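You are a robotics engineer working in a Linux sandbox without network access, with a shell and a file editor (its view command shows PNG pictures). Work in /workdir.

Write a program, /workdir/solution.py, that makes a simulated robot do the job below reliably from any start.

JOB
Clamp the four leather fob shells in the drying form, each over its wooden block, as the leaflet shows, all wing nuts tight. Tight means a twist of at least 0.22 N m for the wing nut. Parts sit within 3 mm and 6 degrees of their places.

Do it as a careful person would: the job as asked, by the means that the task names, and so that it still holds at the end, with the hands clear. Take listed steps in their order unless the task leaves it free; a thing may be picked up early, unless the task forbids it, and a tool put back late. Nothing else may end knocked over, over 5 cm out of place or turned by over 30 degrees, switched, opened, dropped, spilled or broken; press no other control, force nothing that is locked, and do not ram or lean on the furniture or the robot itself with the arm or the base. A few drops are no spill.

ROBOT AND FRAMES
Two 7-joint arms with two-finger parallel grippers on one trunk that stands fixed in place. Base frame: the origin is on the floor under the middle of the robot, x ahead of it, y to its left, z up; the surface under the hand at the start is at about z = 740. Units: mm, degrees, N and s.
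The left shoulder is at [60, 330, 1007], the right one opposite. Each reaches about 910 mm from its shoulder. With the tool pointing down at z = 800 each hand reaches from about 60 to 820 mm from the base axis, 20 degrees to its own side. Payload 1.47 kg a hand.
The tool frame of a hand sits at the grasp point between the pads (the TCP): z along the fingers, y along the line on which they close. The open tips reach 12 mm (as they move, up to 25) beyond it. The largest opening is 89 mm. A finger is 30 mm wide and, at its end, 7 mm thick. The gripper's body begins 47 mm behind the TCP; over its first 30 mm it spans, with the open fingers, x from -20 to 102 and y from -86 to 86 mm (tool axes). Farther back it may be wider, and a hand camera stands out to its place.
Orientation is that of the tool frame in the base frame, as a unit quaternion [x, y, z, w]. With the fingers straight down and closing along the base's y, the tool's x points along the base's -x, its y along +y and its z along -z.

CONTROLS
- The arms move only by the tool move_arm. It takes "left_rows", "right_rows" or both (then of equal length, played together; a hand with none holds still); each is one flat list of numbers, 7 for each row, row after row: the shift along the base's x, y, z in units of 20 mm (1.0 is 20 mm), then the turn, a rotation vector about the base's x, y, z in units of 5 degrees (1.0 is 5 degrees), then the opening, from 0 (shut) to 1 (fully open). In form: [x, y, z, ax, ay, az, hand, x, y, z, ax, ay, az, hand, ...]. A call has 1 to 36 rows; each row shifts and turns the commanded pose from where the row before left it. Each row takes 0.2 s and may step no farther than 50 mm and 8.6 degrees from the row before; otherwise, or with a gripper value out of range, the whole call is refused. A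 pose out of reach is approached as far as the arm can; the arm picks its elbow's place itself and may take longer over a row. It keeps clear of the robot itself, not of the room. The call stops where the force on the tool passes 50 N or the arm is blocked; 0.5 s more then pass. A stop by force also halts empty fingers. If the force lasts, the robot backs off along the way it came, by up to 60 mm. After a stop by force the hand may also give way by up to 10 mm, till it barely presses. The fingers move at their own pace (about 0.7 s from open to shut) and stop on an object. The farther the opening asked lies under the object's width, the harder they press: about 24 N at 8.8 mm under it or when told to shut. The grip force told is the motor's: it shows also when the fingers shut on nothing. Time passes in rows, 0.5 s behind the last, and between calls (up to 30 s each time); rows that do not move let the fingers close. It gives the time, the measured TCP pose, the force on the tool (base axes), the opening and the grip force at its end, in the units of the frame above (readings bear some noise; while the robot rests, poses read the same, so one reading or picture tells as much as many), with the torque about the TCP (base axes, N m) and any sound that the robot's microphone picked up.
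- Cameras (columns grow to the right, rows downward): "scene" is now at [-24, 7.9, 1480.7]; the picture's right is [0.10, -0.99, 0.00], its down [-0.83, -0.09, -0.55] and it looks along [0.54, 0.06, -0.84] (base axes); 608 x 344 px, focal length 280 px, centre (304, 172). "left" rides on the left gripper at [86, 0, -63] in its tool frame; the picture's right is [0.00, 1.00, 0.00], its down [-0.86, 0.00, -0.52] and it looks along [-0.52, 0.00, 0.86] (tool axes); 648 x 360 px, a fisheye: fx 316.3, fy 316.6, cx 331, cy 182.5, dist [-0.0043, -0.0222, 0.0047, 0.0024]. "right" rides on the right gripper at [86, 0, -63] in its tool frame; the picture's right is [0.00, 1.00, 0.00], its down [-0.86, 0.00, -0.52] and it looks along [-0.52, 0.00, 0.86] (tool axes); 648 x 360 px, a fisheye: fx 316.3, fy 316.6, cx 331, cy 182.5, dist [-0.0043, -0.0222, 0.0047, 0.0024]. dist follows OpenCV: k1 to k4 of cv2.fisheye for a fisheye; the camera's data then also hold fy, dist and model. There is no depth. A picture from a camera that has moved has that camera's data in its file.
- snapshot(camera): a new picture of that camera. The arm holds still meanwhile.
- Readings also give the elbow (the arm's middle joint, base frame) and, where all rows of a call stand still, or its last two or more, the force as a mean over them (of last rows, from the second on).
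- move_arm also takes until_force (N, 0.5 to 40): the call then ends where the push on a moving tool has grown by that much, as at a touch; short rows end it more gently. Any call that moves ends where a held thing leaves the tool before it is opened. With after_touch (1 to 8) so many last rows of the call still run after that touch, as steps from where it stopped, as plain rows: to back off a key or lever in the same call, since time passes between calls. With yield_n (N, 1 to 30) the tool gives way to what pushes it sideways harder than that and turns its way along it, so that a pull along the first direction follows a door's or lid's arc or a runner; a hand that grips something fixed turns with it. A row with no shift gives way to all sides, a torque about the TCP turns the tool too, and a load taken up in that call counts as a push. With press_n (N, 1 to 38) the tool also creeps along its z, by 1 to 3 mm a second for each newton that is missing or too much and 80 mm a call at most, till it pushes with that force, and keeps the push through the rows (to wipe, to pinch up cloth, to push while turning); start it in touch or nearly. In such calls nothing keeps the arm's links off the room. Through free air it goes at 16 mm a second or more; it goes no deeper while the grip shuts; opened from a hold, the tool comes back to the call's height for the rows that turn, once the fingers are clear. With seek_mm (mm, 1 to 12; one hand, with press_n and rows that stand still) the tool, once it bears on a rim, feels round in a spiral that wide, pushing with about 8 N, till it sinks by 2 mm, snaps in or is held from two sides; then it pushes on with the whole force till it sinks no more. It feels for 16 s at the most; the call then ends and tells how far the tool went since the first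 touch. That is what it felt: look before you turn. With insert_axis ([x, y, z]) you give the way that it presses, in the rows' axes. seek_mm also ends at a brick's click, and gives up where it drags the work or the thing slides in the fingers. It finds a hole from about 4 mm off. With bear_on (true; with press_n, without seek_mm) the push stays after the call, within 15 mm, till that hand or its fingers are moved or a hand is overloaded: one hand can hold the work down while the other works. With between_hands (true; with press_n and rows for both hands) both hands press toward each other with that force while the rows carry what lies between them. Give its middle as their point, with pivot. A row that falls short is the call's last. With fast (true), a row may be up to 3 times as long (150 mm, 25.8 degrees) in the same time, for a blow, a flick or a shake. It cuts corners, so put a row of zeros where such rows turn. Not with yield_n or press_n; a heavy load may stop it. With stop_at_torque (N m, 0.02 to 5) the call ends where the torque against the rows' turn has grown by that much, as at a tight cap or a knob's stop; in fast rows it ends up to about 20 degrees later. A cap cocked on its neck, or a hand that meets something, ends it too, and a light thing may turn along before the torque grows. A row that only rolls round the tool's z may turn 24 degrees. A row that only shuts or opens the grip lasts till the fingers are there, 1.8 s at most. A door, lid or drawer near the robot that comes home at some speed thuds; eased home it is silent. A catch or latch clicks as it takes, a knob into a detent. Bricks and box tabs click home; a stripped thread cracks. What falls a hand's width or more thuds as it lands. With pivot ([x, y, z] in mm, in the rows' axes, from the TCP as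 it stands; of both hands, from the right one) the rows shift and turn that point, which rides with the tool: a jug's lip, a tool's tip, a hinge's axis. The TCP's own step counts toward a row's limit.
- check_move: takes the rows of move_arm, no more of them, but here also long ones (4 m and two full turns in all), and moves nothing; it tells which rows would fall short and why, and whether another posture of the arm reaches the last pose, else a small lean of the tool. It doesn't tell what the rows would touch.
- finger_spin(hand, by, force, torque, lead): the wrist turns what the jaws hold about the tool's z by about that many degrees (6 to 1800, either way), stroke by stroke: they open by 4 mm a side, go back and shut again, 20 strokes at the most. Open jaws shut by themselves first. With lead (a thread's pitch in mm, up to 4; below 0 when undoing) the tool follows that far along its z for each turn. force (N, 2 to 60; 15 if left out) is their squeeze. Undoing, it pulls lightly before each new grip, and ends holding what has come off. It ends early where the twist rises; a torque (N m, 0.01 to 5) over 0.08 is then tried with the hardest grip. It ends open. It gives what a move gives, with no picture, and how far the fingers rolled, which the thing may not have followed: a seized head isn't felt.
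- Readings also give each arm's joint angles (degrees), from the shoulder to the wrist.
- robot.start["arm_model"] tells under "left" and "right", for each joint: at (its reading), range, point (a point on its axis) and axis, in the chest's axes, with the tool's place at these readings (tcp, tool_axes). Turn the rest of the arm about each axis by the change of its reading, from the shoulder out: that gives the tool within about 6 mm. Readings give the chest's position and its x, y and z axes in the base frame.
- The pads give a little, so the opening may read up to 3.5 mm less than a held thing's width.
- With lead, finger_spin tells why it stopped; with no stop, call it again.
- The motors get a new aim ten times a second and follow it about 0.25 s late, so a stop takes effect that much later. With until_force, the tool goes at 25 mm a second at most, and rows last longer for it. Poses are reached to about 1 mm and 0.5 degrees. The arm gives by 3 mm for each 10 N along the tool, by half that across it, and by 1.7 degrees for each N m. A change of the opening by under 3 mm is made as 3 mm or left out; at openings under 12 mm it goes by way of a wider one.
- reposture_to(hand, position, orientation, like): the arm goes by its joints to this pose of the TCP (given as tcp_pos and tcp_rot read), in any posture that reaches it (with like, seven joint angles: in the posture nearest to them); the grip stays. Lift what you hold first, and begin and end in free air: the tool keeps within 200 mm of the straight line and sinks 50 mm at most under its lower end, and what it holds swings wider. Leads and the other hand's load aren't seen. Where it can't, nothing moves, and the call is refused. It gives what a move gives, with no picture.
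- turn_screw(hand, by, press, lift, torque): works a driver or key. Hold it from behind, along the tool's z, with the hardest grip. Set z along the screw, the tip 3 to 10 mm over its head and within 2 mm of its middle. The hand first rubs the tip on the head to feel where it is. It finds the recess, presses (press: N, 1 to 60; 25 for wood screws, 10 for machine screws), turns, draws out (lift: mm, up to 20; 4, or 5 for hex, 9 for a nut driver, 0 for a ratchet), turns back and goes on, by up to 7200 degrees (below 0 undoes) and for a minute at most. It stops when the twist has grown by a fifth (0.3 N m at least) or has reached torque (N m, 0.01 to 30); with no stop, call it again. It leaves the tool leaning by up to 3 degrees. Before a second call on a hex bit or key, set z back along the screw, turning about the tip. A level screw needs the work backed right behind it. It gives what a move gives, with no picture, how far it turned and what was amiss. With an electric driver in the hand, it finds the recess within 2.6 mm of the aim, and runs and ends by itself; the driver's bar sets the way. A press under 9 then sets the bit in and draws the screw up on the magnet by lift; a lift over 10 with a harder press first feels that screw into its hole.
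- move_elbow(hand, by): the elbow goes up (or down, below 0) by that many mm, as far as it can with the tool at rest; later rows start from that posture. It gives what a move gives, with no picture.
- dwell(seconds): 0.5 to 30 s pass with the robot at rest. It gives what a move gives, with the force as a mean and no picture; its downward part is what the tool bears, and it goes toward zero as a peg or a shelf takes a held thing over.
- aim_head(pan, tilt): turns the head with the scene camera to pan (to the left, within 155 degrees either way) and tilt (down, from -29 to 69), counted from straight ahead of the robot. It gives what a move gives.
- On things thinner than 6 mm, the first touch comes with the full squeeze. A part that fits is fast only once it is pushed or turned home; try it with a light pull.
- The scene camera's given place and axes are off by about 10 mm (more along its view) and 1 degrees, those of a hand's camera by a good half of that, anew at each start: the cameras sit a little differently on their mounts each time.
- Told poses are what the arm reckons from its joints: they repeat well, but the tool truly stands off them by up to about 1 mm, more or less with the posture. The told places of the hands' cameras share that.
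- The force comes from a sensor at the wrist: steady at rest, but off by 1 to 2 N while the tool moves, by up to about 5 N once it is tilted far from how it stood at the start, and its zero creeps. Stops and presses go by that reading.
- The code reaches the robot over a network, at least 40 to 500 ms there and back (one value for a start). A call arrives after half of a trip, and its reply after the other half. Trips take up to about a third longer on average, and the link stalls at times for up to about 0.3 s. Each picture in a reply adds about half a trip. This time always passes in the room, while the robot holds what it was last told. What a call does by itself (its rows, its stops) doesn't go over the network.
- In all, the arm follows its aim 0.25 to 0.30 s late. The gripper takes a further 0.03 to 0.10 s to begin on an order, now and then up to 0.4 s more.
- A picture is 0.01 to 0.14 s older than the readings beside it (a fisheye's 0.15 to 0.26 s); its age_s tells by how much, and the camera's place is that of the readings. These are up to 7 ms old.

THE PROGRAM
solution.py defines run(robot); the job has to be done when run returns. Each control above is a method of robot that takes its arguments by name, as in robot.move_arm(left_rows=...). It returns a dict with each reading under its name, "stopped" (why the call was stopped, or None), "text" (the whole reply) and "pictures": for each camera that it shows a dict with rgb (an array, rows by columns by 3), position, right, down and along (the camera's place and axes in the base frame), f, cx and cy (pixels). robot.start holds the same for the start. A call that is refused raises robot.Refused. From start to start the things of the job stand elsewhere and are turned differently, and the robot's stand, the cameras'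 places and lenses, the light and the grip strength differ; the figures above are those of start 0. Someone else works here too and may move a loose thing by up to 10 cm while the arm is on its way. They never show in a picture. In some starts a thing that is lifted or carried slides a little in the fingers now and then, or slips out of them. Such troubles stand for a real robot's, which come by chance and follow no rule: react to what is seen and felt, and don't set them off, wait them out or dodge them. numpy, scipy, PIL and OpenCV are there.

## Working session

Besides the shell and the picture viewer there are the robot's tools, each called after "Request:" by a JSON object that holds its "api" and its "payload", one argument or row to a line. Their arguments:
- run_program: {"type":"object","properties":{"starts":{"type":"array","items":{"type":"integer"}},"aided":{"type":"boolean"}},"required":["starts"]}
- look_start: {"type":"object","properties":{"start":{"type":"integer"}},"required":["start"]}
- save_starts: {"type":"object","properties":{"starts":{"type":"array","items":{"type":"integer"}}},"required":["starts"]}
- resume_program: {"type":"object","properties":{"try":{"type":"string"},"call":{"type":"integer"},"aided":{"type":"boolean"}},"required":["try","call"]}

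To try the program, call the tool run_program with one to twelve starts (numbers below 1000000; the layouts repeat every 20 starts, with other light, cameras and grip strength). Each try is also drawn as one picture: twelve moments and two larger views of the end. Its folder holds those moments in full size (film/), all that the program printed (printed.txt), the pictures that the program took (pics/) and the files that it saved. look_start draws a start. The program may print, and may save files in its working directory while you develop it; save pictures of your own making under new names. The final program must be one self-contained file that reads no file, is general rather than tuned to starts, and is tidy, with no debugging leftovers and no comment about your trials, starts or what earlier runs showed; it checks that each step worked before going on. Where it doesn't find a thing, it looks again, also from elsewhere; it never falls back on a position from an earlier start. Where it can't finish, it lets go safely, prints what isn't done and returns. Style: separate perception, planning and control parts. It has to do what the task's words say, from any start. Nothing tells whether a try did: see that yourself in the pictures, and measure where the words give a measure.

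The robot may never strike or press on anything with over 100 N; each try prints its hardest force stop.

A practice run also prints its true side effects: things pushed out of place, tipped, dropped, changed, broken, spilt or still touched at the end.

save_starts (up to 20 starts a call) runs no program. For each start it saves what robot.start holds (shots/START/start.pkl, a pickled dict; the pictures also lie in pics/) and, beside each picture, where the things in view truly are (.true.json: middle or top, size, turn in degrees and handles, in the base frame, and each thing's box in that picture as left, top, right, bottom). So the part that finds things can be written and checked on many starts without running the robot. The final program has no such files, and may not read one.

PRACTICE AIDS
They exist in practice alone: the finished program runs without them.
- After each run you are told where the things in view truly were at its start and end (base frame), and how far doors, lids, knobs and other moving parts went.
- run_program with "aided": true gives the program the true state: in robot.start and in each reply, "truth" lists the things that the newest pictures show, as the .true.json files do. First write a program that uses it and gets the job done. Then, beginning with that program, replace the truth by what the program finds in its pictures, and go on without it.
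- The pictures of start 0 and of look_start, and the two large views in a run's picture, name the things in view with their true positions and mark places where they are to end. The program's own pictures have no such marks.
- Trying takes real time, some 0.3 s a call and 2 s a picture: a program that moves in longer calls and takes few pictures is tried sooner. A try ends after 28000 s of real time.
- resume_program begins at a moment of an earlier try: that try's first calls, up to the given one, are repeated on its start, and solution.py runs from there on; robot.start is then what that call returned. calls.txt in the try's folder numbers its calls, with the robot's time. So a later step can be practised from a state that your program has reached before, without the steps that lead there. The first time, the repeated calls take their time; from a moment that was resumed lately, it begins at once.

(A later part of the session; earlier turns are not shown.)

```bash
cd /workdir; cat lg.sh; cat runs/031_start1007/printed.txt | head -40; W=170 ./lg.sh 031_start1007 100 260 | head -170
```

```text
#!/bin/bash
# lg.sh run from to [all]
awk -F'[][ ]' -v a=$2 -v b=$3 '$2>=a && $2<=b' runs/$1/log.txt | grep -v "snapshot\|\] bias\|\] miss" | { if [ -z "$4" ]; then awk '!/   \. / || /until_force|press_n/' | grep -v "SETBACK\|\] form \|== recover"; else cat; fi; } | sed -E 's/ T \[.*sw -?[0-9]+//; s/stopped in row ([0-9]+) \((left|right) hand\): the force on the tool changed.*/TOUCH/; s/ real [0-9]+//; s/ +/ /g; s/wing nut/nut/g' | cut -c1-${W:-200}
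[64] Trying again, as the fingers closed to 0 mm, not 57 mm.
[159] Trying again, as the oval shell slipped out of the fingers.
[260] Trying again, as the test let the frame fall.
[349] Stopping, as the test is over.
[351] Not done: 4 of 4 washers not fitted.
[351] Not done: 4 of 4 wing nuts not fitted.
[351] Not done: 4 of 4 wing nuts not tightened.
[100 212] == insert square block [45. 34.]
[102 215] held [-0.4 0.5 0.3 -0.1 -0. -0.2] q0.97 d0.96 v0.66 [621.1 -2.7 792.8] TRUE square form block [621.0, -3.0, 792.0] yaw 85.0 tilt 0
[104 219] . move_arm l 6 {'until_force': 2.5} [620.9 -1.8 784.6] tw 114.8 ln 0.4 gap 32.5 F [0.1, -0.4, 0.1] TOUCH
[105 219] held [ 0.2 -0. -0.1 0. 0.1 -0. ] q0.97 d0.96 v0.66 [620.9 -1.4 763.5] TRUE square form block [621.0, -2.0, 763.0] yaw 84.0 tilt 0
[105 219] lower True [ 0.5 0.2 0.6 -0. 0.1 -0.2]
[108 222] home True square block [ 0. 0.3 0.3 -0.1 0. -0.5] m0.97 TRUE square form block [621.0, -2.0, 763.0] yaw 84.0 tilt 0
[108 222] == install oval block [-44. 34.]
[108 222] == examine oval block [-44. 34.]
[108 222] grasp left [757.3 394. 766.7] tw 117 ln 1 cr 0.4 w 34.8/51 cost 7.2 det 0
[112 227] identify oval block c[762.5 386.5 745.8] yaw -57.4 tilt 1.1 q0.99 d0.93 v1.00 -> oval block c[761.5 386.2 747.2] yaw -57.8 tilt 0.3 q0.96 d0.98 v1.00 TRUE oval 
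[112 227] grasp left [756.5 393.8 768.2] tw 117 ln 0 cr 0.4 w 34.8/51 cost 8.1 det 0
[112 227] == take
[114 231] . move_arm l 6 {'until_force': 5} [757.2 392.5 767. ] tw 116.7 ln 0.4 gap 50.7 F [-0.6, -0.1, -0.6] 
[116 233] == insert oval block [-44. 34.]
[122 245] held [-0.2 0.4 -0.2 0.2 -0.1 -0.3] q0.96 d0.96 v0.75 [628.8 87.8 793. ] TRUE oval form block [629.0, 87.0, 793.0] yaw 85.0 tilt 1
[126 251] . move_arm l 6 {'until_force': 2.5} [628.2 80. 783. ] tw -71.9 ln 0.1 gap 33.5 F [0.1, -0.3, 0.6] TOUCH
[127 251] held [ 0.7 0. -0.6 0.1 -0.1 0. ] q0.91 d0.98 v0.74 [627.9 88.2 763.7] TRUE oval form block [629.0, 87.0, 763.0] yaw 85.0 tilt 0
[127 251] lower True [-0.2 -0.1 0.8 0.1 -0.2 -0.1]
[130 254] home True oval block [ 0.5 -0. 0.8 0.2 0.2 0.1] m0.89 TRUE oval form block [629.0, 87.0, 763.0] yaw 85.0 tilt 0
[130 254] == install square block [-45. -34.]
[130 254] == examine square block [-45. -34.]
[130 254] grasp left [329.7 221.9 766.8] tw 7 ln 1 cr 3.3 w 33.0/49 cost 12.4 det 0
[134 258] identify square block c[329.3 222.1 745.7] yaw 165.2 tilt 1.1 q0.98 d0.90 v1.00 -> square block c[332.4 221.9 748.2] yaw 165.5 tilt 0.6 q0.96 d0.93 v1.00 TRUE s
[134 258] grasp left [332.4 221.7 769.3] tw 7 ln 1 cr 0.4 w 33.0/49 cost 9.8 det 0
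[134 258] == take
[136 263] . move_arm l 11 {'until_force': 5} [332.7 221.6 768.2] tw 7.2 ln 0.7 gap 48.4 F [0.2, 0.2, -0.3] 
[138 266] == insert square block [-45. -34.]
[140 269] held [-0.9 0.5 1.3 -0.4 -0.4 -0.1] q0.97 d0.97 v0.66 [559.4 95.1 791.2] TRUE square form block [560.0, 94.0, 791.0] yaw 85.0 tilt 1
[142 273] . move_arm l 6 {'until_force': 2.5} [561.7 94.1 785.1] tw -70.2 ln 0.8 gap 32.5 F [-0.5, -0.2, 0.1] TOUCH
[143 273] held [ 0.2 0.1 -0.1 -0.2 0.2 0.1] q0.87 d0.98 v0.66 [560.9 94.9 763.9] TRUE square form block [562.0, 94.0, 763.0] yaw 85.0 tilt 1
[143 273] lower True [ 0.1 -0.1 1.3 -0.5 0.1 -0.1]
[146 276] home True square block [ 0.5 0. 1. -0.4 0.1 0. ] m0.93 TRUE square form block [562.0, 94.0, 763.0] yaw 85.0 tilt 0
[148 278] home True oval block [-0. -0. 0.3 0.3 0.3 -0.1] m0.96 TRUE oval form block [553.0, 4.0, 763.0] yaw -96.0 tilt 0
[148 278] home True square block [ 0.2 0.1 0.1 -0.1 0.1 -0.3] m0.96 TRUE square form block [621.0, -2.0, 763.0] yaw 84.0 tilt 0
[148 278] home True oval block [-0.2 -0. 0.1 0.2 0.3 0.3] m0.89 TRUE oval form block [629.0, 87.0, 763.0] yaw 85.0 tilt 0
[148 278] home True square block [-0.4 0.3 0.4 0. 0.2 -0.1] m0.92 TRUE square form block [562.0, 94.0, 763.0] yaw 85.0 tilt 0
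[148 278] == complete
[148 278] == install oval shell [ 44. -34.]
[148 278] == examine oval shell [ 44. -34.]
[148 278] grasp left [309.1 412.8 773.4] tw 29 ln 13 cr 0.5 w 40.8/57 cost 16.1 det 0
[153 286] identify oval shell c[320. 421.3 751.9] yaw 47.5 tilt 8.4 q0.93 d0.58 v1.00 -> oval shell c[323.1 423.6 755.2] yaw 44.5 tilt 11.1 q0.86 d0.45 v1.00 TRUE oval le
[153 286] grasp left [310.8 416. 776.2] tw 25 ln 13 cr 0.5 w 40.8/57 cost 15.1 det 0
[153 286] == take
[155 296] . move_arm l 10 {'until_force': 5} [310.9 415.3 776. ] tw 24.5 ln 13.0 gap 56.7 F [0.0, 0.3, 0.2] 
[157 299] == insert oval shell [ 44. -34.]
[159 304] PRINT Trying again, as the oval shell slipped out of the fingers.
[161 307] == survey [432.8 215.5 868.8]
[164 312] spot oval shell [421. 221. 750.] t1 m0.74
[164 312] == examine oval shell [ 44. -34.]
[164 312] grasp right [420.7 220.8 765.4] tw 13 ln 1 cr 0.3 w 63.0/79 cost 7.6 det 0
[171 326] identify oval shell c[420.7 221. 749.7] yaw -20.1 tilt 0.6 q0.94 d0.48 v1.00 -> oval shell c[420.6 220.9 748.8] yaw -19.3 tilt 2.0 q0.95 d0.49 v1.00 TRUE oval l
[171 326] grasp right [420.2 220.5 764.4] tw 14 ln 2 cr 0.3 w 63.0/79 cost 3.5 det 0
[171 326] == take
[173 336] . move_arm r 10 {'until_force': 5} [420.6 220.3 763.9] tw 14.2 ln 2.2 gap 78.8 F [0.4, -0.1, 0.0] 
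[175 339] == insert oval shell [ 44. -34.]
[177 342] held [-0.4 -0. 0.5 0.6 -3.5 0.8] q0.96 d0.75 v0.67 [552.9 4.6 796.3] TRUE oval leather shell [553.0, 4.0, 796.0] yaw -96.0 tilt 2
[181 348] . move_arm r 8 {'until_force': 2.5} [552.5 4.6 781.4] tw -39.0 ln 3.4 gap 62.4 F [0.0, 0.1, 0.6] TOUCH
[182 349] . move_arm r 2 {'press_n': 6} [553.1 4.9 781. ] tw -38.9 ln 3.2 gap 62.4 F [-1.6, -1.4, 5.9] 
[183 349] held [-0. -0.1 -0.3 -0.4 -0.6 -0.3] q0.98 d0.86 v0.66 [553. 5.5 765.4] TRUE oval leather shell [554.0, 4.0, 765.0] yaw -96.0 tilt 0
[183 349] lower True [ 0.4 0.5 1.7 -0.4 1. 0.2]
[186 353] home True oval shell [-0.6 -0.1 -0. 0.8 0.1 -0.7] m0.78 TRUE oval leather shell [553.0, 5.0, 765.0] yaw -96.0 tilt 0
[186 353] == install square shell [45. 34.]
[186 353] == examine square shell [45. 34.]
[186 353] grasp left [637.4 297.3 770.6] tw -67 ln 8 cr 1.6 w 39.0/55 cost 5.8 det 0
[193 363] identify square shell c[634.7 297.6 751.1] yaw 109.8 tilt 8.0 q0.98 d0.49 v0.80 -> square shell c[633.9 300. 753.9] yaw 109.7 tilt 8.9 q0.91 d0.65 v1.00 TRUE sq
[193 363] grasp left [636.9 300.1 773.3] tw -67 ln 9 cr 0.3 w 39.0/55 cost 0.5 det 0
[193 363] == take
[195 371] . move_arm l 11 {'until_force': 5} [637.7 300.2 772.2] tw -66.9 ln 9.0 gap 54.9 F [0.5, -0.1, -0.3] 
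[197 374] == insert square shell [45. 34.]
[199 378] held [-0.1 0.4 -1. 0.2 -1.5 -0. ] q0.86 d0.73 v0.63 [620. -1.6 798.5] TRUE square leather shell [621.0, -2.0, 798.0] yaw 85.0 tilt 0
[202 383] . move_arm l 8 {'until_force': 2.5} [620.3 -1.7 783.7] tw -64.6 ln 1.4 gap 38.7 F [0.0, -0.2, 0.3] TOUCH
[203 384] . move_arm l 2 {'press_n': 6} [620.8 -2.3 783.5] tw -64.3 ln 1.2 gap 38.7 F [-0.5, 0.1, 4.6] 
[204 384] held [ 0. 0. -0. 0.2 0.2 0. ] q0.88 d0.75 v0.63 [619.6 -2.5 765.9] TRUE square leather shell [621.0, -3.0, 765.0] yaw 85.0 tilt 1
[204 384] lower True [-0. -0.9 1.8 0.2 -0.1 0.3]
[207 387] home True square shell [ 0.6 0.3 -0.2 0. 0.3 0.3] m0.79 TRUE square form block [621.0, -3.0, 763.0] yaw 85.0 tilt 0
[207 387] == install oval shell [-44. 34.]
[207 387] == examine oval shell [-44. 34.]
[207 387] grasp left [517. 416.4 773.2] tw -101 ln 2 cr 0.3 w 40.8/57 cost 1.4 det 0
[211 392] identify oval shell c[516.3 425.6 753.8] yaw 89.8 tilt 2.0 q0.79 d0.44 v1.00 -> oval shell c[516.5 425. 756.9] yaw 88.7 tilt 4.0 q0.74 d0.56 v1.00 TRUE oval lea
[211 392] grasp left [517.5 416.4 776.6] tw -102 ln 4 cr 0.3 w 40.8/57 cost 0.8 det 0
[211 392] == take
[213 401] . move_arm l 7 {'until_force': 5} [517.8 416.2 775.8] tw -102.1 ln 4.2 gap 56.7 F [0.0, 0.2, -0.4] 
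[215 403] == insert oval shell [-44. 34.]
[217 407] held [-1. 0.5 1.1 0.9 -2.2 -0.8] q0.81 d0.67 v0.61 [627.8 89.6 797. ] TRUE oval leather shell [629.0, 89.0, 796.0] yaw 86.0 tilt 4
[221 413] . move_arm l 7 {'until_force': 2.5} [628.5 78.4 787. ] tw -72.3 ln 2.6 gap 40.3 F [-0.1, 0.1, 0.3] TOUCH
[222 414] . move_arm l 2 {'press_n': 6} [629.2 77.8 786.7] tw -72.5 ln 2.8 gap 40.3 F [-2.7, 1.6, 7.5] 
[223 414] held [-0.1 0. -0.2 0.7 -0.3 -0.3] q0.86 d0.84 v0.61 [628.7 87.2 766.9] TRUE oval leather shell [630.0, 87.0, 766.0] yaw 85.0 tilt 2
[223 414] lower True [ 0.4 -1.1 3.2 -0. -0.3 0.1]
[226 418] home True oval shell [ 0.9 0.7 0.2 -0. -0.1 -0.4] m0.77 TRUE oval form block [629.0, 87.0, 763.0] yaw 85.0 tilt 0
[226 418] == install square shell [-45. -34.]
[226 418] == examine square shell [-45. -34.]
[226 418] grasp left [441.4 425.6 772.5] tw -104 ln 1 cr 0.3 w 39.0/55 cost 6.1 det 0
[230 422] identify square shell c[441.9 425.5 752.8] yaw 90.4 tilt 1.3 q0.99 d0.54 v1.00 -> square shell c[442.8 426. 755.1] yaw 89.7 tilt 1.1 q0.90 d0.54 v1.00 TRUE squa
[230 422] grasp left [443. 426.3 774.7] tw -104 ln 1 cr 0.3 w 39.0/55 cost 2.9 det 0
[230 422] == take
[232 430] . move_arm l 9 {'until_force': 5} [443.6 425.2 773.9] tw -104.3 ln 0.9 gap 54.9 F [-0.1, -0.1, -0.6] 
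[234 433] == insert square shell [-45. -34.]
[236 436] held [-0.3 0.3 -0.1 0.8 -2. -0.3] q0.87 d0.66 v0.63 [560.4 94.1 797.7] TRUE square leather shell [561.0, 93.0, 797.0] yaw -95.0 tilt 1
[240 442] . move_arm l 7 {'until_force': 2.5} [562.4 94.6 784.7] tw -70.6 ln 2.1 gap 38.7 F [-0.4, -0.1, -0.2] TOUCH
[241 443] . move_arm l 2 {'press_n': 6} [562.9 94.3 784.5] tw -70.4 ln 1.7 gap 38.7 F [-2.4, 1.1, 8.2] 
[242 443] held [ 0.1 -0. -0.2 0.1 0.4 0.3] q0.88 d0.67 v0.63 [561.6 95.2 766. ] TRUE square leather shell [563.0, 94.0, 765.0] yaw -95.0 tilt 1
[242 443] lower True [ 0.8 0.4 1.8 -0.1 -0.3 -0. ]
[245 447] home True square shell [-0.4 0.8 -0.2 0. 0.1 0.1] m0.80 TRUE square form block [562.0, 94.0, 763.0] yaw 85.0 tilt 0
[247 448] home True oval shell [-0.5 0.3 -0.1 -0.4 -0.1 -0.5] m0.75 TRUE oval leather shell [553.0, 5.0, 765.0] yaw -96.0 tilt 0
[247 448] home True square shell [ 1.2 0.3 -0.8 -0.4 0. 0.4] m0.73 TRUE square form block [621.0, -3.0, 763.0] yaw 85.0 tilt 0
[247 448] home True oval shell [ 0.4 0.7 -0.1 -0.2 -0.1 -0.4] m0.79 TRUE oval form block [629.0, 87.0, 763.0] yaw 85.0 tilt 0
[247 448] home True square shell [-0.9 0.9 -0.7 0.3 -0.7 -0.2] m0.80 TRUE square form block [562.0, 94.0, 763.0] yaw 85.0 tilt 0
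[247 448] == complete
[247 448] == install frame [0. 0.]
[247 448] == examine frame [0. 0.]
[247 448] grasp left [398.9 55.4 780.2] tw -48 ln 0 cr 0.0 w 21.0/37 cost 1.5 det 0
[251 453] identify frame c[398.9 55.4 759.1] yaw 92.7 tilt 0.0 q0.97 d0.80 v1.00 -> frame c[399. 55.1 759.7] yaw 92.7 tilt 0.0 q0.95 d0.80 v1.00 TRUE clamp frame [400.0, 
[251 453] grasp left [399. 55.1 780.8] tw -48 ln 0 cr 0.0 w 21.0/37 cost 1.3 det 0
[251 453] == take
[253 458] . move_arm l 11 {'until_force': 5} [400.2 55. 779.5] tw -48.5 ln 0.3 gap 36.9 F [-0.2, -0.4, 0.3] 
[255 460] == insert frame [0. 0.]
[257 462] held [-0.3 0.6 0.1 -0.2 -0.1 -0.1] q0.91 d0.80 v0.52 [501.1 47.4 823.2] TRUE clamp frame [502.0, 47.0, 823.0] yaw -95.0 tilt 1
[258 464] INJECT studs
[260 467] PRINT Trying again, as the test let the frame fall.
```

Request:
{"api": "run_program", "payload": {
  "starts": [3012,3013,3014,3015,3016,3017,3018,3019,3020,3021,3022,3023]
}}

```text
start 3012: the program ran to its end; ended at 1558 s after 948 calls; force stops 0; side effects: none; picture: runs/032_start3012/film.png
truly, at the start (base frame, mm): drying form base middle [515.0, -102.0, 762.0], turned -96.0 degrees; oval form block middle [394.0, 91.0, 750.0], turned -174.0 degrees; square form block middle [539.0, 296.0, 753.0], turned 62.0 degrees; square form block middle [470.0, 91.0, 751.0], turned -147.0 degrees; oval form block middle [598.0, 183.0, 750.0], turned -50.0 degrees; oval leather shell middle [466.0, 275.0, 755.0], turned 90.0 degrees; square leather shell middle [706.0, 278.0, 749.0], turned -60.0 degrees; square leather shell middle [393.0, 275.0, 755.0], turned -90.0 degrees; oval leather shell middle [288.0, 302.0, 755.0], turned 123.0 degrees; clamp frame middle [345.0, -80.0, 759.0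], turned -90.0 degrees; brass washer middle [334.0, -340.0, 756.0], turned 90.0 degrees; brass washer middle [398.0, -340.0, 756.0], turned 90.0 degrees; brass washer middle [462.0, -340.0, 756.0], turned 90.0 degrees; brass washer middle [526.0, -340.0, 756.0], turned 90.0 degrees; wing nut middle [602.0, -420.0, 748.0], turned 8.0 degrees; wing nut middle [398.0, -410.0, 757.0], turned 82.0 degrees
truly, at the end (base frame, mm): drying form base middle [512.0, -104.0, 762.0], turned -96.0 degrees; oval leather shell middle [551.0, -62.0, 764.0], turned 84.0 degrees; square leather shell middle [484.0, -55.0, 764.0], turned -97.0 degrees; square leather shell middle [542.0, -151.0, 764.0], turned -96.0 degrees; oval leather shell middle [475.0, -145.0, 764.0], turned -96.0 degrees; clamp frame middle [513.0, -104.0, 778.0], turned -96.0 degrees; brass washer middle [569.0, -1.0, 771.0], turned 130.0 degrees; brass washer middle [457.0, -206.0, 770.0], turned 114.0 degrees; brass washer middle [480.0, 8.0, 771.0], turned 127.0 degrees; brass washer middle [546.0, -216.0, 770.0], turned 96.0 degrees; wing nut middle [568.0, -1.0, 784.0], turned 15.0 degrees; wing nut middle [479.0, 8.0, 784.0], turned 101.0 degrees; wing nut middle [546.0, -216.0, 783.0], turned 13.0 degrees; wing nut middle [456.0, -206.0, 783.0], turned -59.0 degrees; wing nut board middle [430.0, -380.0, 748.0], turned -90.0 degrees; fob shell board middle [430.0, 220.0, 743.0], turned -90.0 degrees
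Trying again, as the square block slipped out of the fingers.
Trying again, as the square shell slipped out of the fingers.
The shells are clamped and all wing nuts are tight.

start 3013: the program ran to its end; ended at 1472 s after 883 calls; force stops 0; side effects: none; picture: runs/032_start3013/film.png
truly, at the start (base frame, mm): drying form base middle [478.0, 56.0, 762.0], turned -95.0 degrees; oval form block middle [418.0, 237.0, 747.0], turned -179.0 degrees; square form block middle [411.0, 549.0, 747.0], turned -46.0 degrees; square form block middle [346.0, 292.0, 753.0], turned 161.0 degrees; oval form block middle [535.0, 271.0, 752.0], turned -169.0 degrees; oval leather shell middle [416.0, 425.0, 755.0], turned 90.0 degrees; square leather shell middle [591.0, 409.0, 749.0], turned -89.0 degrees; square leather shell middle [343.0, 425.0, 755.0], turned -90.0 degrees; oval leather shell middle [237.0, 444.0, 755.0], turned -32.0 degrees; clamp frame middle [295.0, 103.0, 759.0], turned -90.0 degrees; brass washer middle [284.0, -190.0, 756.0], turned 90.0 degrees; brass washer middle [348.0, -190.0, 756.0], turned 90.0 degrees; brass washer middle [412.0, -190.0, 756.0], turned 90.0 degrees; brass washer middle [476.0, -190.0, 756.0], turned 90.0 degrees; wing nut middle [461.0, -297.0, 754.0], turned 80.0 degrees; wing nut middle [348.0, -260.0, 757.0], turned 82.0 degrees
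truly, at the end (base frame, mm): drying form base middle [477.0, 56.0, 762.0], turned -95.0 degrees; oval leather shell middle [439.0, 14.0, 764.0], turned -94.0 degrees; square leather shell middle [508.0, 8.0, 764.0], turned -95.0 degrees; square leather shell middle [447.0, 103.0, 764.0], turned -95.0 degrees; oval leather shell middle [515.0, 98.0, 764.0], turned 85.0 degrees; clamp frame middle [477.0, 56.0, 778.0], turned -95.0 degrees; brass washer middle [531.0, 160.0, 771.0], turned 127.0 degrees; brass washer middle [423.0, -47.0, 770.0], turned 90.0 degrees; brass washer middle [442.0, 168.0, 771.0], turned 112.0 degrees; brass washer middle [513.0, -55.0, 770.0], turned 81.0 degrees; wing nut middle [423.0, -48.0, 783.0], turned 4.0 degrees; wing nut middle [441.0, 167.0, 784.0], turned 80.0 degrees; wing nut middle [512.0, -55.0, 783.0], turned 12.0 degrees; fob shell board middle [384.0, 369.0, 743.0], turned -90.0 degrees; wing nut board middle [380.0, -230.0, 748.0], turned -90.0 degrees; yellow duster middle [591.0, 584.0, 750.0], its own corners [[732.0, 507.0, 741.0], [667.0, 692.0, 741.0], [488.0, 686.0, 743.0], [481.0, 509.0, 741.0]], 58% lying open
The shells are clamped and all wing nuts are tight.

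start 3014: the program ran to its end; ended at 1669 s after 976 calls; force stops 0; side effects: none; picture: runs/032_start3014/film.png
truly, at the start (base frame, mm): drying form base middle [613.0, 92.0, 762.0], turned -91.0 degrees; oval form block middle [481.0, 321.0, 753.0], turned 143.0 degrees; square form block middle [499.0, 588.0, 747.0], turned 132.0 degrees; square form block middle [570.0, 348.0, 753.0], turned -87.0 degrees; oval form block middle [671.0, 312.0, 753.0], turned 142.0 degrees; oval leather shell middle [568.0, 463.0, 755.0], turned 91.0 degrees; square leather shell middle [694.0, 433.0, 753.0], turned -135.0 degrees; square leather shell middle [495.0, 462.0, 755.0], turned -89.0 degrees; oval leather shell middle [407.0, 525.0, 754.0], turned -62.0 degrees; clamp frame middle [421.0, 93.0, 759.0], turned -89.0 degrees; brass washer middle [435.0, -140.0, 756.0], turned 89.0 degrees; brass washer middle [499.0, -141.0, 756.0], turned 89.0 degrees; brass washer middle [563.0, -142.0, 756.0], turned 89.0 degrees; brass washer middle [627.0, -144.0, 756.0], turned 89.0 degrees; wing nut middle [429.0, -314.0, 748.0], turned 138.0 degrees; wing nut middle [497.0, -211.0, 757.0], turned 81.0 degrees
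truly, at the end (base frame, mm): drying form base middle [610.0, 93.0, 762.0], turned -92.0 degrees; oval leather shell middle [576.0, 48.0, 764.0], turned -93.0 degrees; square leather shell middle [643.0, 46.0, 764.0], turned 88.0 degrees; square leather shell middle [578.0, 138.0, 764.0], turned -92.0 degrees; oval leather shell middle [646.0, 136.0, 764.0], turned 89.0 degrees; clamp frame middle [611.0, 93.0, 778.0], turned -92.0 degrees; brass washer middle [659.0, 199.0, 771.0], turned 163.0 degrees; brass washer middle [562.0, -13.0, 770.0], turned 82.0 degrees; brass washer middle [569.0, 202.0, 771.0], turned 120.0 degrees; brass washer middle [653.0, -16.0, 770.0], turned 103.0 degrees; wing nut middle [658.0, 199.0, 784.0], turned 15.0 degrees; wing nut middle [568.0, 202.0, 784.0], turned -54.0 degrees; wing nut middle [652.0, -17.0, 783.0], turned 20.0 degrees; wing nut middle [562.0, -14.0, 783.0], turned 12.0 degrees; wing nut board middle [530.0, -182.0, 748.0], turned -91.0 degrees; fob shell board middle [533.0, 407.0, 743.0], turned -89.0 degrees
The shells are clamped and all wing nuts are tight.

start 3015: the program ran to its end; ended at 1405 s after 896 calls; force stops 0; side effects: none; picture: runs/032_start3015/film.png
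truly, at the start (base frame, mm): drying form base middle [543.0, -29.0, 762.0], turned -97.0 degrees; oval form block middle [393.0, 210.0, 753.0], turned 84.0 degrees; square form block middle [270.0, 187.0, 751.0], turned 87.0 degrees; square form block middle [389.0, 121.0, 747.0], turned 13.0 degrees; oval form block middle [428.0, 454.0, 747.0], turned 57.0 degrees; oval leather shell middle [466.0, 325.0, 755.0], turned 90.0 degrees; square leather shell middle [597.0, 298.0, 753.0], turned 18.0 degrees; square leather shell middle [393.0, 325.0, 755.0], turned -90.0 degrees; oval leather shell middle [276.0, 350.0, 754.0], turned -174.0 degrees; clamp frame middle [358.0, -49.0, 759.0], turned -93.0 degrees; brass washer middle [334.0, -290.0, 756.0], turned 90.0 degrees; brass washer middle [398.0, -290.0, 756.0], turned 90.0 degrees; brass washer middle [462.0, -290.0, 756.0], turned 90.0 degrees; brass washer middle [526.0, -290.0, 756.0], turned 90.0 degrees; wing nut middle [590.0, -218.0, 748.0], turned -11.0 degrees; wing nut middle [398.0, -360.0, 757.0], turned 82.0 degrees
truly, at the end (base frame, mm): drying form base middle [542.0, -30.0, 762.0], turned -97.0 degrees; oval leather shell middle [581.0, 11.0, 764.0], turned 83.0 degrees; square leather shell middle [570.0, -78.0, 764.0], turned -97.0 degrees; square leather shell middle [514.0, 20.0, 764.0], turned -97.0 degrees; oval leather shell middle [503.0, -70.0, 764.0], turned -97.0 degrees; clamp frame middle [543.0, -30.0, 778.0], turned -97.0 degrees; brass washer middle [599.0, 73.0, 771.0], turned 128.0 degrees; brass washer middle [485.0, -131.0, 770.0], turned 119.0 degrees; brass washer middle [510.0, 83.0, 771.0], turned 131.0 degrees; brass washer middle [575.0, -142.0, 770.0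], turned 110.0 degrees; wing nut middle [485.0, -132.0, 783.0], turned -19.0 degrees; wing nut middle [510.0, 83.0, 784.0], turned 94.0 degrees; wing nut middle [574.0, -142.0, 783.0], turned 21.0 degrees; wing nut middle [599.0, 73.0, 784.0], turned 41.0 degrees; fob shell board middle [430.0, 270.0, 743.0], turned -90.0 degrees; wing nut board middle [430.0, -330.0, 748.0], turned -90.0 degrees
The shells are clamped and all wing nuts are tight.

start 3016: the program ran to its end; ended at 1699 s after 929 calls; force stops 0; side effects: none; picture: runs/032_start3016/film.png
truly, at the start (base frame, mm): drying form base middle [522.0, 77.0, 762.0], turned -92.0 degrees; oval form block middle [412.0, 258.0, 753.0], turned 100.0 degrees; square form block middle [274.0, 267.0, 752.0], turned -75.0 degrees; square form block middle [467.0, 310.0, 753.0], turned -88.0 degrees; oval form block middle [550.0, 258.0, 753.0], turned 45.0 degrees; oval leather shell middle [467.0, 425.0, 755.0], turned 90.0 degrees; square leather shell middle [557.0, 359.0, 755.0], turned 21.0 degrees; square leather shell middle [394.0, 425.0, 755.0], turned -90.0 degrees; oval leather shell middle [272.0, 409.0, 754.0], turned 153.0 degrees; clamp frame middle [327.0, 82.0, 759.0], turned -86.0 degrees; brass washer middle [334.0, -190.0, 756.0], turned 90.0 degrees; brass washer middle [398.0, -190.0, 756.0], turned 90.0 degrees; brass washer middle [462.0, -190.0, 756.0], turned 90.0 degrees; brass washer middle [526.0, -190.0, 756.0], turned 90.0 degrees; wing nut middle [338.0, -83.0, 748.0], turned 17.0 degrees; wing nut middle [398.0, -260.0, 757.0], turned 82.0 degrees
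truly, at the end (base frame, mm): drying form base middle [519.0, 77.0, 762.0], turned -92.0 degrees; oval leather shell middle [556.0, 120.0, 764.0], turned 87.0 degrees; square leather shell middle [552.0, 30.0, 764.0], turned -93.0 degrees; square leather shell middle [487.0, 122.0, 764.0], turned -92.0 degrees; oval leather shell middle [484.0, 33.0, 764.0], turned -92.0 degrees; clamp frame middle [519.0, 77.0, 778.0], turned -93.0 degrees; brass washer middle [569.0, 183.0, 771.0], turned 146.0 degrees; brass washer middle [470.0, -29.0, 770.0], turned 98.0 degrees; brass washer middle [479.0, 187.0, 771.0], turned 122.0 degrees; brass washer middle [560.0, -33.0, 770.0], turned 104.0 degrees; wing nut middle [559.0, -33.0, 783.0], turned 19.0 degrees; wing nut middle [469.0, -29.0, 783.0], turned 9.0 degrees; wing nut middle [478.0, 187.0, 784.0], turned 109.0 degrees; wing nut middle [568.0, 183.0, 784.0], turned 47.0 degrees; fob shell board middle [430.0, 370.0, 743.0], turned -90.0 degrees; wing nut board middle [430.0, -229.0, 748.0], turned -90.0 degrees
Trying again, as the fingers closed to 0 mm, not 39 mm.
Trying again, as the wing nut slipped out of the fingers.
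The shells are clamped and all wing nuts are tight.

start 3017: the program ran to its end; ended at 1586 s after 914 calls; force stops 0; side effects: none; picture: runs/032_start3017/film.png
truly, at the start (base frame, mm): drying form base middle [533.0, 81.0, 762.0], turned -89.0 degrees; oval form block middle [393.0, 310.0, 753.0], turned 84.0 degrees; square form block middle [292.0, 239.0, 751.0], turned -44.0 degrees; square form block middle [466.0, 310.0, 753.0], turned -88.0 degrees; oval form block middle [272.0, 321.0, 752.0], turned 154.0 degrees; oval leather shell middle [466.0, 425.0, 755.0], turned 90.0 degrees; square leather shell middle [539.0, 425.0, 755.0], turned -90.0 degrees; square leather shell middle [393.0, 425.0, 755.0], turned -90.0 degrees; oval leather shell middle [285.0, 456.0, 755.0], turned 176.0 degrees; clamp frame middle [327.0, 59.0, 759.0], turned -94.0 degrees; brass washer middle [334.0, -190.0, 756.0], turned 90.0 degrees; brass washer middle [398.0, -190.0, 756.0], turned 90.0 degrees; brass washer middle [462.0, -190.0, 756.0], turned 90.0 degrees; brass washer middle [526.0, -190.0, 756.0], turned 90.0 degrees; wing nut middle [450.0, -429.0, 748.0], turned 170.0 degrees; wing nut middle [398.0, -260.0, 757.0], turned 82.0 degrees
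truly, at the end (base frame, mm): drying form base middle [531.0, 82.0, 762.0], turned -89.0 degrees; oval leather shell middle [498.0, 36.0, 764.0], turned -89.0 degrees; square leather shell middle [566.0, 37.0, 764.0], turned -89.0 degrees; square leather shell middle [497.0, 126.0, 764.0], turned -89.0 degrees; oval leather shell middle [565.0, 127.0, 764.0], turned 91.0 degrees; clamp frame middle [531.0, 82.0, 778.0], turned -89.0 degrees; brass washer middle [575.0, 190.0, 771.0], turned 148.0 degrees; brass washer middle [488.0, -27.0, 770.0], turned 104.0 degrees; brass washer middle [485.0, 189.0, 771.0], turned 132.0 degrees; brass washer middle [578.0, -26.0, 770.0], turned 105.0 degrees; wing nut middle [574.0, 190.0, 784.0], turned 57.0 degrees; wing nut middle [487.0, -27.0, 783.0], turned -18.0 degrees; wing nut middle [577.0, -26.0, 783.0], turned 22.0 degrees; wing nut middle [484.0, 189.0, 784.0], turned 17.0 degrees; fob shell board middle [430.0, 370.0, 743.0], turned -90.0 degrees; wing nut board middle [430.0, -230.0, 748.0], turned -90.0 degrees
The shells are clamped and all wing nuts are tight.

start 3018: the program ran to its end; ended at 1666 s after 1004 calls; force stops 0; side effects: none; picture: runs/032_start3018/film.png
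truly, at the start (base frame, mm): drying form base middle [536.0, -4.0, 762.0], turned -88.0 degrees; oval form block middle [432.0, 185.0, 750.0], turned -156.0 degrees; square form block middle [326.0, 164.0, 747.0], turned 10.0 degrees; square form block middle [466.0, 260.0, 753.0], turned -88.0 degrees; oval form block middle [663.0, 361.0, 747.0], turned -2.0 degrees; oval leather shell middle [466.0, 375.0, 755.0], turned 90.0 degrees; square leather shell middle [593.0, 268.0, 753.0], turned 91.0 degrees; square leather shell middle [393.0, 375.0, 755.0], turned -90.0 degrees; oval leather shell middle [271.0, 337.0, 753.0], turned 15.0 degrees; clamp frame middle [353.0, -8.0, 759.0], turned -86.0 degrees; brass washer middle [332.0, -256.0, 756.0], turned 97.0 degrees; brass washer middle [395.0, -249.0, 756.0], turned 97.0 degrees; brass washer middle [459.0, -241.0, 756.0], turned 97.0 degrees; brass washer middle [522.0, -234.0, 756.0], turned 97.0 degrees; wing nut middle [577.0, -383.0, 748.0], turned -161.0 degrees; wing nut middle [403.0, -318.0, 757.0], turned 89.0 degrees
truly, at the end (base frame, mm): drying form base middle [533.0, -6.0, 762.0], turned -88.0 degrees; oval leather shell middle [502.0, -52.0, 764.0], turned -88.0 degrees; square leather shell middle [569.0, -50.0, 764.0], turned 92.0 degrees; square leather shell middle [499.0, 37.0, 764.0], turned -89.0 degrees; oval leather shell middle [566.0, 41.0, 764.0], turned 92.0 degrees; clamp frame middle [534.0, -6.0, 778.0], turned -88.0 degrees; brass washer middle [576.0, 104.0, 771.0], turned 108.0 degrees; brass washer middle [492.0, -115.0, 770.0], turned 107.0 degrees; brass washer middle [486.0, 101.0, 771.0], turned 134.0 degrees; brass washer middle [583.0, -112.0, 770.0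], turned 96.0 degrees; wing nut middle [575.0, 103.0, 784.0], turned 24.0 degrees; wing nut middle [485.0, 101.0, 784.0], turned 74.0 degrees; wing nut middle [582.0, -112.0, 783.0], turned 21.0 degrees; wing nut middle [492.0, -115.0, 783.0], turned -48.0 degrees; wing nut board middle [432.0, -285.0, 748.0], turned -83.0 degrees; fob shell board middle [430.0, 320.0, 743.0], turned -90.0 degrees
Trying again, as the fingers closed to 0 mm, not 35 mm.
The shells are clamped and all wing nuts are tight.

start 3019: the program ran to its end; ended at 1400 s after 901 calls; force stops 0; side effects: none; picture: runs/032_start3019/film.png
truly, at the start (base frame, mm): drying form base middle [587.0, 67.0, 762.0], turned -89.0 degrees; oval form block middle [438.0, 258.0, 753.0], turned -175.0 degrees; square form block middle [396.0, 534.0, 747.0], turned -41.0 degrees; square form block middle [517.0, 240.0, 751.0], turned 36.0 degrees; oval form block middle [692.0, 415.0, 747.0], turned 40.0 degrees; oval leather shell middle [516.0, 425.0, 755.0], turned 90.0 degrees; square leather shell middle [589.0, 425.0, 755.0], turned -90.0 degrees; square leather shell middle [443.0, 425.0, 755.0], turned -90.0 degrees; oval leather shell middle [332.0, 396.0, 755.0], turned -122.0 degrees; clamp frame middle [415.0, 51.0, 759.0], turned -93.0 degrees; brass washer middle [384.0, -190.0, 756.0], turned 90.0 degrees; brass washer middle [448.0, -190.0, 756.0], turned 90.0 degrees; brass washer middle [512.0, -190.0, 756.0], turned 90.0 degrees; brass washer middle [576.0, -190.0, 756.0], turned 90.0 degrees; wing nut middle [415.0, -113.0, 748.0], turned 163.0 degrees; wing nut middle [448.0, -260.0, 757.0], turned 82.0 degrees
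truly, at the end (base frame, mm): drying form base middle [582.0, 68.0, 762.0], turned -89.0 degrees; oval leather shell middle [549.0, 22.0, 764.0], turned -88.0 degrees; square leather shell middle [618.0, 23.0, 764.0], turned -89.0 degrees; square leather shell middle [549.0, 112.0, 764.0], turned -90.0 degrees; oval leather shell middle [616.0, 113.0, 764.0], turned 90.0 degrees; clamp frame middle [583.0, 67.0, 778.0], turned -89.0 degrees; brass washer middle [626.0, 176.0, 771.0], turned -147.0 degrees; brass washer middle [539.0, -41.0, 770.0], turned 109.0 degrees; brass washer middle [536.0, 175.0, 771.0], turned 110.0 degrees; brass washer middle [629.0, -39.0, 770.0], turned 87.0 degrees; wing nut middle [536.0, 175.0, 784.0], turned 23.0 degrees; wing nut middle [539.0, -41.0, 783.0], turned -23.0 degrees; wing nut middle [629.0, -40.0, 783.0], turned 11.0 degrees; wing nut middle [626.0, 176.0, 784.0], turned 22.0 degrees; fob shell board middle [480.0, 370.0, 743.0], turned -90.0 degrees; wing nut board middle [480.0, -230.0, 748.0], turned -90.0 degrees
The shells are clamped and all wing nuts are tight.

start 3020: the program ran to its end; ended at 1646 s after 958 calls; force stops 0; side effects: none; picture: runs/032_start3020/film.png
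truly, at the start (base frame, mm): drying form base middle [544.0, -43.0, 762.0], turned -95.0 degrees; oval form block middle [400.0, 147.0, 751.0], turned 6.0 degrees; square form block middle [275.0, 201.0, 752.0], turned 122.0 degrees; square form block middle [466.0, 210.0, 753.0], turned -88.0 degrees; oval form block middle [531.0, 177.0, 753.0], turned -36.0 degrees; oval leather shell middle [466.0, 325.0, 755.0], turned 90.0 degrees; square leather shell middle [722.0, 248.0, 749.0], turned 117.0 degrees; square leather shell middle [393.0, 325.0, 755.0], turned -90.0 degrees; oval leather shell middle [325.0, 430.0, 749.0], turned -92.0 degrees; clamp frame middle [330.0, -26.0, 759.0], turned -97.0 degrees; brass washer middle [334.0, -290.0, 756.0], turned 90.0 degrees; brass washer middle [398.0, -290.0, 756.0], turned 90.0 degrees; brass washer middle [462.0, -290.0, 756.0], turned 90.0 degrees; brass washer middle [526.0, -290.0, 756.0], turned 90.0 degrees; wing nut middle [415.0, -462.0, 748.0], turned 164.0 degrees; wing nut middle [398.0, -360.0, 757.0], turned 82.0 degrees
truly, at the end (base frame, mm): drying form base middle [542.0, -43.0, 762.0], turned -95.0 degrees; oval leather shell middle [505.0, -84.0, 764.0], turned -95.0 degrees; square leather shell middle [573.0, -91.0, 764.0], turned 85.0 degrees; square leather shell middle [513.0, 4.0, 764.0], turned -95.0 degrees; oval leather shell middle [580.0, -1.0, 764.0], turned 85.0 degrees; clamp frame middle [543.0, -43.0, 778.0], turned -95.0 degrees; brass washer middle [597.0, 60.0, 771.0], turned 130.0 degrees; brass washer middle [489.0, -147.0, 770.0], turned 100.0 degrees; brass washer middle [508.0, 68.0, 771.0], turned 120.0 degrees; brass washer middle [578.0, -154.0, 770.0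], turned 109.0 degrees; wing nut middle [597.0, 60.0, 784.0], turned 45.0 degrees; wing nut middle [507.0, 68.0, 784.0], turned 71.0 degrees; wing nut middle [578.0, -155.0, 783.0], turned 18.0 degrees; wing nut middle [488.0, -147.0, 783.0], turned -51.0 degrees; fob shell board middle [430.0, 270.0, 743.0], turned -90.0 degrees; wing nut board middle [430.0, -330.0, 748.0], turned -90.0 degrees
Trying again, as the oval block slipped out of the fingers.
The shells are clamped and all wing nuts are tight.

start 3021: the program ran to its end; ended at 1486 s after 909 calls; force stops 0; side effects: none; picture: runs/032_start3021/film.png
truly, at the start (base frame, mm): drying form base middle [480.0, -104.0, 762.0], turned -86.0 degrees; oval form block middle [343.0, 160.0, 753.0], turned 84.0 degrees; square form block middle [280.0, 101.0, 752.0], turned -82.0 degrees; square form block middle [420.0, 121.0, 753.0], turned 32.0 degrees; oval form block middle [538.0, 115.0, 752.0], turned 178.0 degrees; oval leather shell middle [416.0, 275.0, 755.0], turned 90.0 degrees; square leather shell middle [489.0, 275.0, 755.0], turned -90.0 degrees; square leather shell middle [343.0, 275.0, 755.0], turned -90.0 degrees; oval leather shell middle [269.0, 241.0, 755.0], turned 91.0 degrees; clamp frame middle [285.0, -88.0, 759.0], turned -94.0 degrees; brass washer middle [284.0, -340.0, 756.0], turned 90.0 degrees; brass washer middle [348.0, -340.0, 756.0], turned 90.0 degrees; brass washer middle [412.0, -340.0, 756.0], turned 90.0 degrees; brass washer middle [476.0, -340.0, 756.0], turned 90.0 degrees; wing nut middle [396.0, -518.0, 748.0], turned -151.0 degrees; wing nut middle [348.0, -410.0, 757.0], turned 82.0 degrees
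truly, at the end (base frame, mm): drying form base middle [477.0, -104.0, 762.0], turned -85.0 degrees; oval leather shell middle [507.0, -57.0, 764.0], turned 94.0 degrees; square leather shell middle [514.0, -147.0, 764.0], turned -85.0 degrees; square leather shell middle [439.0, -62.0, 764.0], turned -85.0 degrees; oval leather shell middle [447.0, -152.0, 764.0], turned -84.0 degrees; clamp frame middle [477.0, -104.0, 778.0], turned -85.0 degrees; brass washer middle [513.0, 7.0, 771.0], turned 137.0 degrees; brass washer middle [441.0, -216.0, 770.0], turned 106.0 degrees; brass washer middle [423.0, -1.0, 771.0], turned 127.0 degrees; brass washer middle [531.0, -209.0, 770.0], turned 116.0 degrees; wing nut middle [512.0, 7.0, 784.0], turned -10.0 degrees; wing nut middle [423.0, -1.0, 784.0], turned 113.0 degrees; wing nut middle [530.0, -208.0, 783.0], turned 20.0 degrees; wing nut middle [441.0, -216.0, 783.0], turned -42.0 degrees; wing nut board middle [380.0, -380.0, 748.0], turned -90.0 degrees; yellow duster middle [591.0, 434.0, 750.0], its own corners [[732.0, 357.0, 741.0], [666.0, 542.0, 741.0], [487.0, 536.0, 743.0], [481.0, 360.0, 741.0]], 58% lying open
The shells are clamped and all wing nuts are tight.

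start 3022: the program ran to its end; ended at 1450 s after 898 calls; force stops 0; side effects: none; picture: runs/032_start3022/film.png
truly, at the start (base frame, mm): drying form base middle [476.0, 31.0, 762.0], turned -84.0 degrees; oval form block middle [398.0, 295.0, 753.0], turned 99.0 degrees; square form block middle [233.0, 320.0, 753.0], turned -124.0 degrees; square form block middle [332.0, 242.0, 751.0], turned 169.0 degrees; oval form block middle [488.0, 246.0, 752.0], turned 114.0 degrees; oval leather shell middle [416.0, 425.0, 755.0], turned 90.0 degrees; square leather shell middle [514.0, 446.0, 755.0], turned 95.0 degrees; square leather shell middle [343.0, 425.0, 755.0], turned -90.0 degrees; oval leather shell middle [270.0, 425.0, 755.0], turned -90.0 degrees; clamp frame middle [288.0, 44.0, 759.0], turned -83.0 degrees; brass washer middle [284.0, -190.0, 756.0], turned 90.0 degrees; brass washer middle [348.0, -190.0, 756.0], turned 90.0 degrees; brass washer middle [412.0, -190.0, 756.0], turned 90.0 degrees; brass washer middle [476.0, -190.0, 756.0], turned 90.0 degrees; wing nut middle [488.0, -271.0, 754.0], turned 75.0 degrees; wing nut middle [348.0, -260.0, 757.0], turned 82.0 degrees
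truly, at the end (base frame, mm): drying form base middle [473.0, 28.0, 762.0], turned -84.0 degrees; oval leather shell middle [503.0, 76.0, 764.0], turned 96.0 degrees; square leather shell middle [435.0, 70.0, 764.0], turned 96.0 degrees; square leather shell middle [512.0, -13.0, 764.0], turned -84.0 degrees; oval leather shell middle [444.0, -20.0, 764.0], turned -85.0 degrees; clamp frame middle [474.0, 29.0, 778.0], turned -84.0 degrees; brass washer middle [507.0, 141.0, 771.0], turned 106.0 degrees; brass washer middle [439.0, -83.0, 770.0], turned 109.0 degrees; brass washer middle [418.0, 132.0, 771.0], turned 132.0 degrees; brass washer middle [529.0, -75.0, 770.0], turned 100.0 degrees; wing nut middle [507.0, 140.0, 784.0], turned 29.0 degrees; wing nut middle [418.0, 131.0, 784.0], turned 86.0 degrees; wing nut middle [528.0, -75.0, 783.0], turned 29.0 degrees; wing nut middle [439.0, -84.0, 783.0], turned -42.0 degrees; fob shell board middle [380.0, 370.0, 743.0], turned -90.0 degrees; wing nut board middle [380.0, -232.0, 748.0], turned -90.0 degrees
The shells are clamped and all wing nuts are tight.

start 3023: the program ran to its end; ended at 1776 s after 992 calls; force stops 0; side effects: none; picture: runs/032_start3023/film.png
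truly, at the start (base frame, mm): drying form base middle [590.0, 53.0, 762.0], turned -89.0 degrees; oval form block middle [457.0, 236.0, 751.0], turned 171.0 degrees; square form block middle [424.0, 320.0, 753.0], turned -20.0 degrees; square form block middle [525.0, 306.0, 753.0], turned -85.0 degrees; oval form block middle [593.0, 284.0, 753.0], turned 152.0 degrees; oval leather shell middle [518.0, 421.0, 755.0], turned 93.0 degrees; square leather shell middle [715.0, 415.0, 749.0], turned 8.0 degrees; square leather shell middle [445.0, 417.0, 755.0], turned -87.0 degrees; oval leather shell middle [373.0, 413.0, 755.0], turned -87.0 degrees; clamp frame middle [381.0, 60.0, 759.0], turned -84.0 degrees; brass washer middle [384.0, -190.0, 756.0], turned 90.0 degrees; brass washer middle [448.0, -190.0, 756.0], turned 90.0 degrees; brass washer middle [512.0, -190.0, 756.0], turned 90.0 degrees; brass washer middle [576.0, -190.0, 756.0], turned 90.0 degrees; wing nut middle [440.0, -343.0, 748.0], turned -121.0 degrees; wing nut middle [448.0, -260.0, 757.0], turned 82.0 degrees
truly, at the end (base frame, mm): drying form base middle [588.0, 53.0, 762.0], turned -90.0 degrees; oval leather shell middle [622.0, 97.0, 764.0], turned 91.0 degrees; square leather shell middle [623.0, 7.0, 764.0], turned -90.0 degrees; square leather shell middle [554.0, 98.0, 764.0], turned -90.0 degrees; oval leather shell middle [555.0, 7.0, 764.0], turned -88.0 degrees; clamp frame middle [589.0, 53.0, 778.0], turned -90.0 degrees; brass washer middle [633.0, 161.0, 771.0], turned -138.0 degrees; brass washer middle [544.0, -56.0, 770.0], turned 92.0 degrees; brass washer middle [543.0, 161.0, 771.0], turned 118.0 degrees; brass washer middle [634.0, -55.0, 770.0], turned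 106.0 degrees; wing nut middle [633.0, 161.0, 784.0], turned 166.0 degrees; wing nut middle [543.0, 161.0, 784.0], turned 66.0 degrees; wing nut middle [633.0, -55.0, 783.0], turned 27.0 degrees; wing nut middle [543.0, -55.0, 783.0], turned -76.0 degrees; wing nut board middle [480.0, -230.0, 748.0], turned -90.0 degrees; fob shell board middle [485.0, 364.0, 743.0], turned -87.0 degrees
Trying again, as the square block slipped out of the fingers.
Trying again, as the right arm was stopped in row 3 (right hand): the held thing left the tool; the commanded pose is now the measured one.
Trying again, as the right arm was stopped in row 3 (right hand): the held thing left the tool; the commanded pose is now the measured one.
The shells are clamped and all wing nuts are tight.
```

View /workdir/runs/032_start3013/film.png

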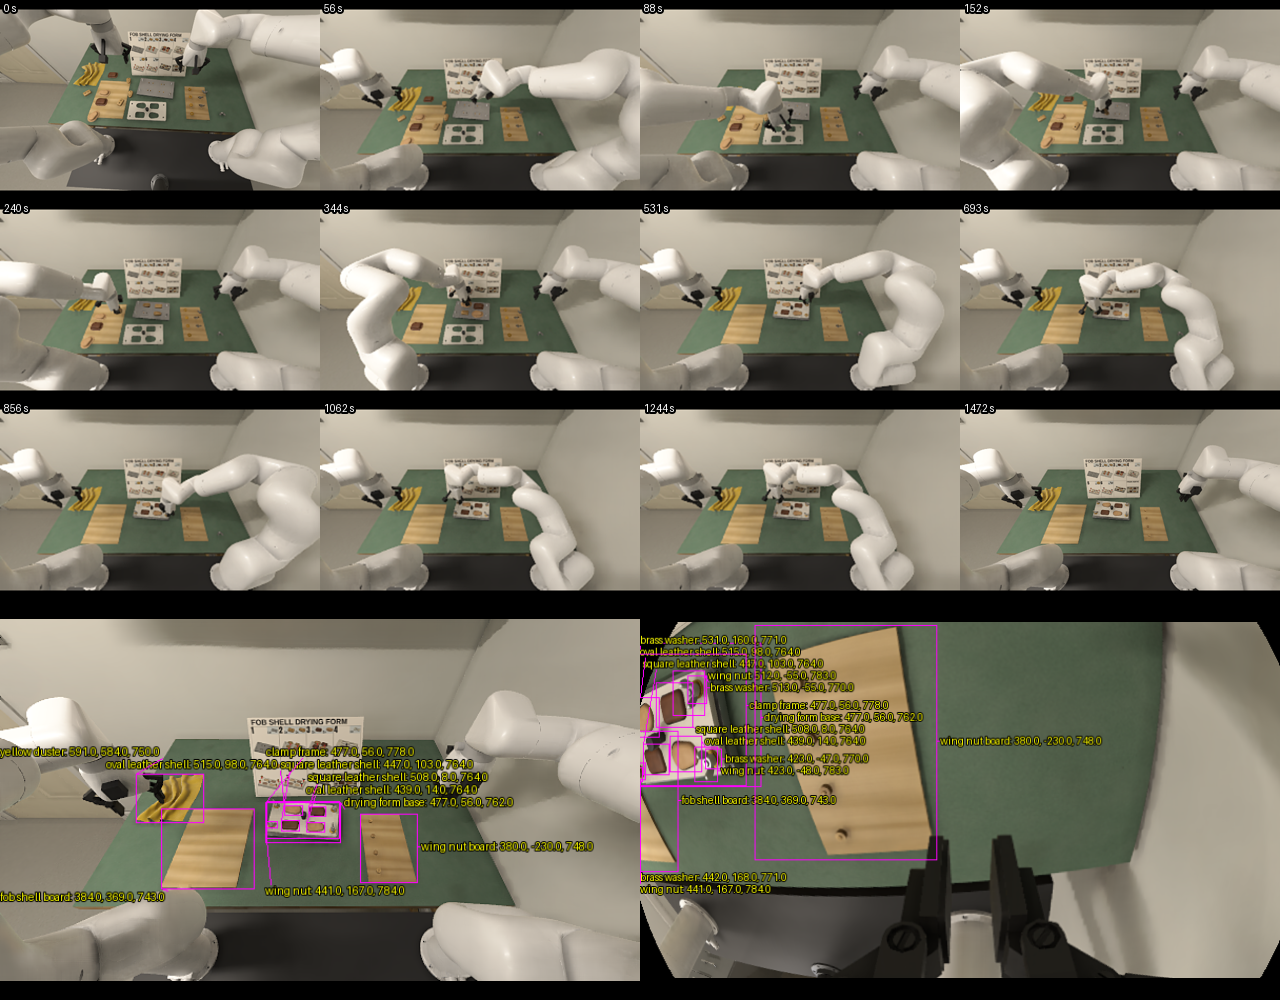

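```bash
cd /workdir; ls runs/032_start3013; ls runs/032_start3013/film; ls runs/032_start3013/pics | tail -12; tail -40 runs/032_start3013/calls.txt | cut -c1-220
```

```text
calls.txt
film
film.png
pics
printed.txt
solution.py
00_0s.png
01_56s.png
02_88s.png
03_152s.png
04_240s.png
05_344s.png
06_531s.png
07_693s.png
08_856s.png
09_1062s.png
10_1244s.png
11_1472s.png
885_right.json
885_right.png
894_right.json
894_right.png
906_right.json
906_right.png
916_right.json
916_right.png
926_right.json
926_right.png
936_right.json
936_right.png
844 1417.6 s move_arm
845 1417.7 s snapshot
846 1418.8 s move_arm
847 1419.8 s move_arm
848 1421.2 s move_arm
849 1422.7 s move_arm
850 1424.2 s move_arm
851 1425.9 s move_arm
852 1428.3 s move_arm
853 1430.6 s move_arm
854 1432.3 s move_arm
855 1432.5 s snapshot
856 1433.5 s move_arm
857 1434.6 s move_arm
858 1436.1 s move_arm
859 1437.4 s move_arm
860 1438.7 s move_arm
861 1439.8 s move_arm
862 1441.5 s move_arm
863 1444.7 s move_arm
864 1446.4 s move_arm
865 1446.5 s snapshot
866 1447.5 s move_arm
867 1448.6 s move_arm
868 1449.9 s move_arm
869 1451.2 s move_arm
870 1452.3 s move_arm
871 1454.0 s move_arm
872 1457.0 s move_arm
873 1458.7 s move_arm
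874 1458.8 s snapshot
875 1459.8 s move_arm
876 1461.0 s move_arm
877 1462.2 s move_arm
878 1463.5 s move_arm
879 1464.8 s move_arm
880 1465.9 s move_arm
881 1467.6 s move_arm
882 1469.5 s move_arm
883 1472.0 s reposture_to
```

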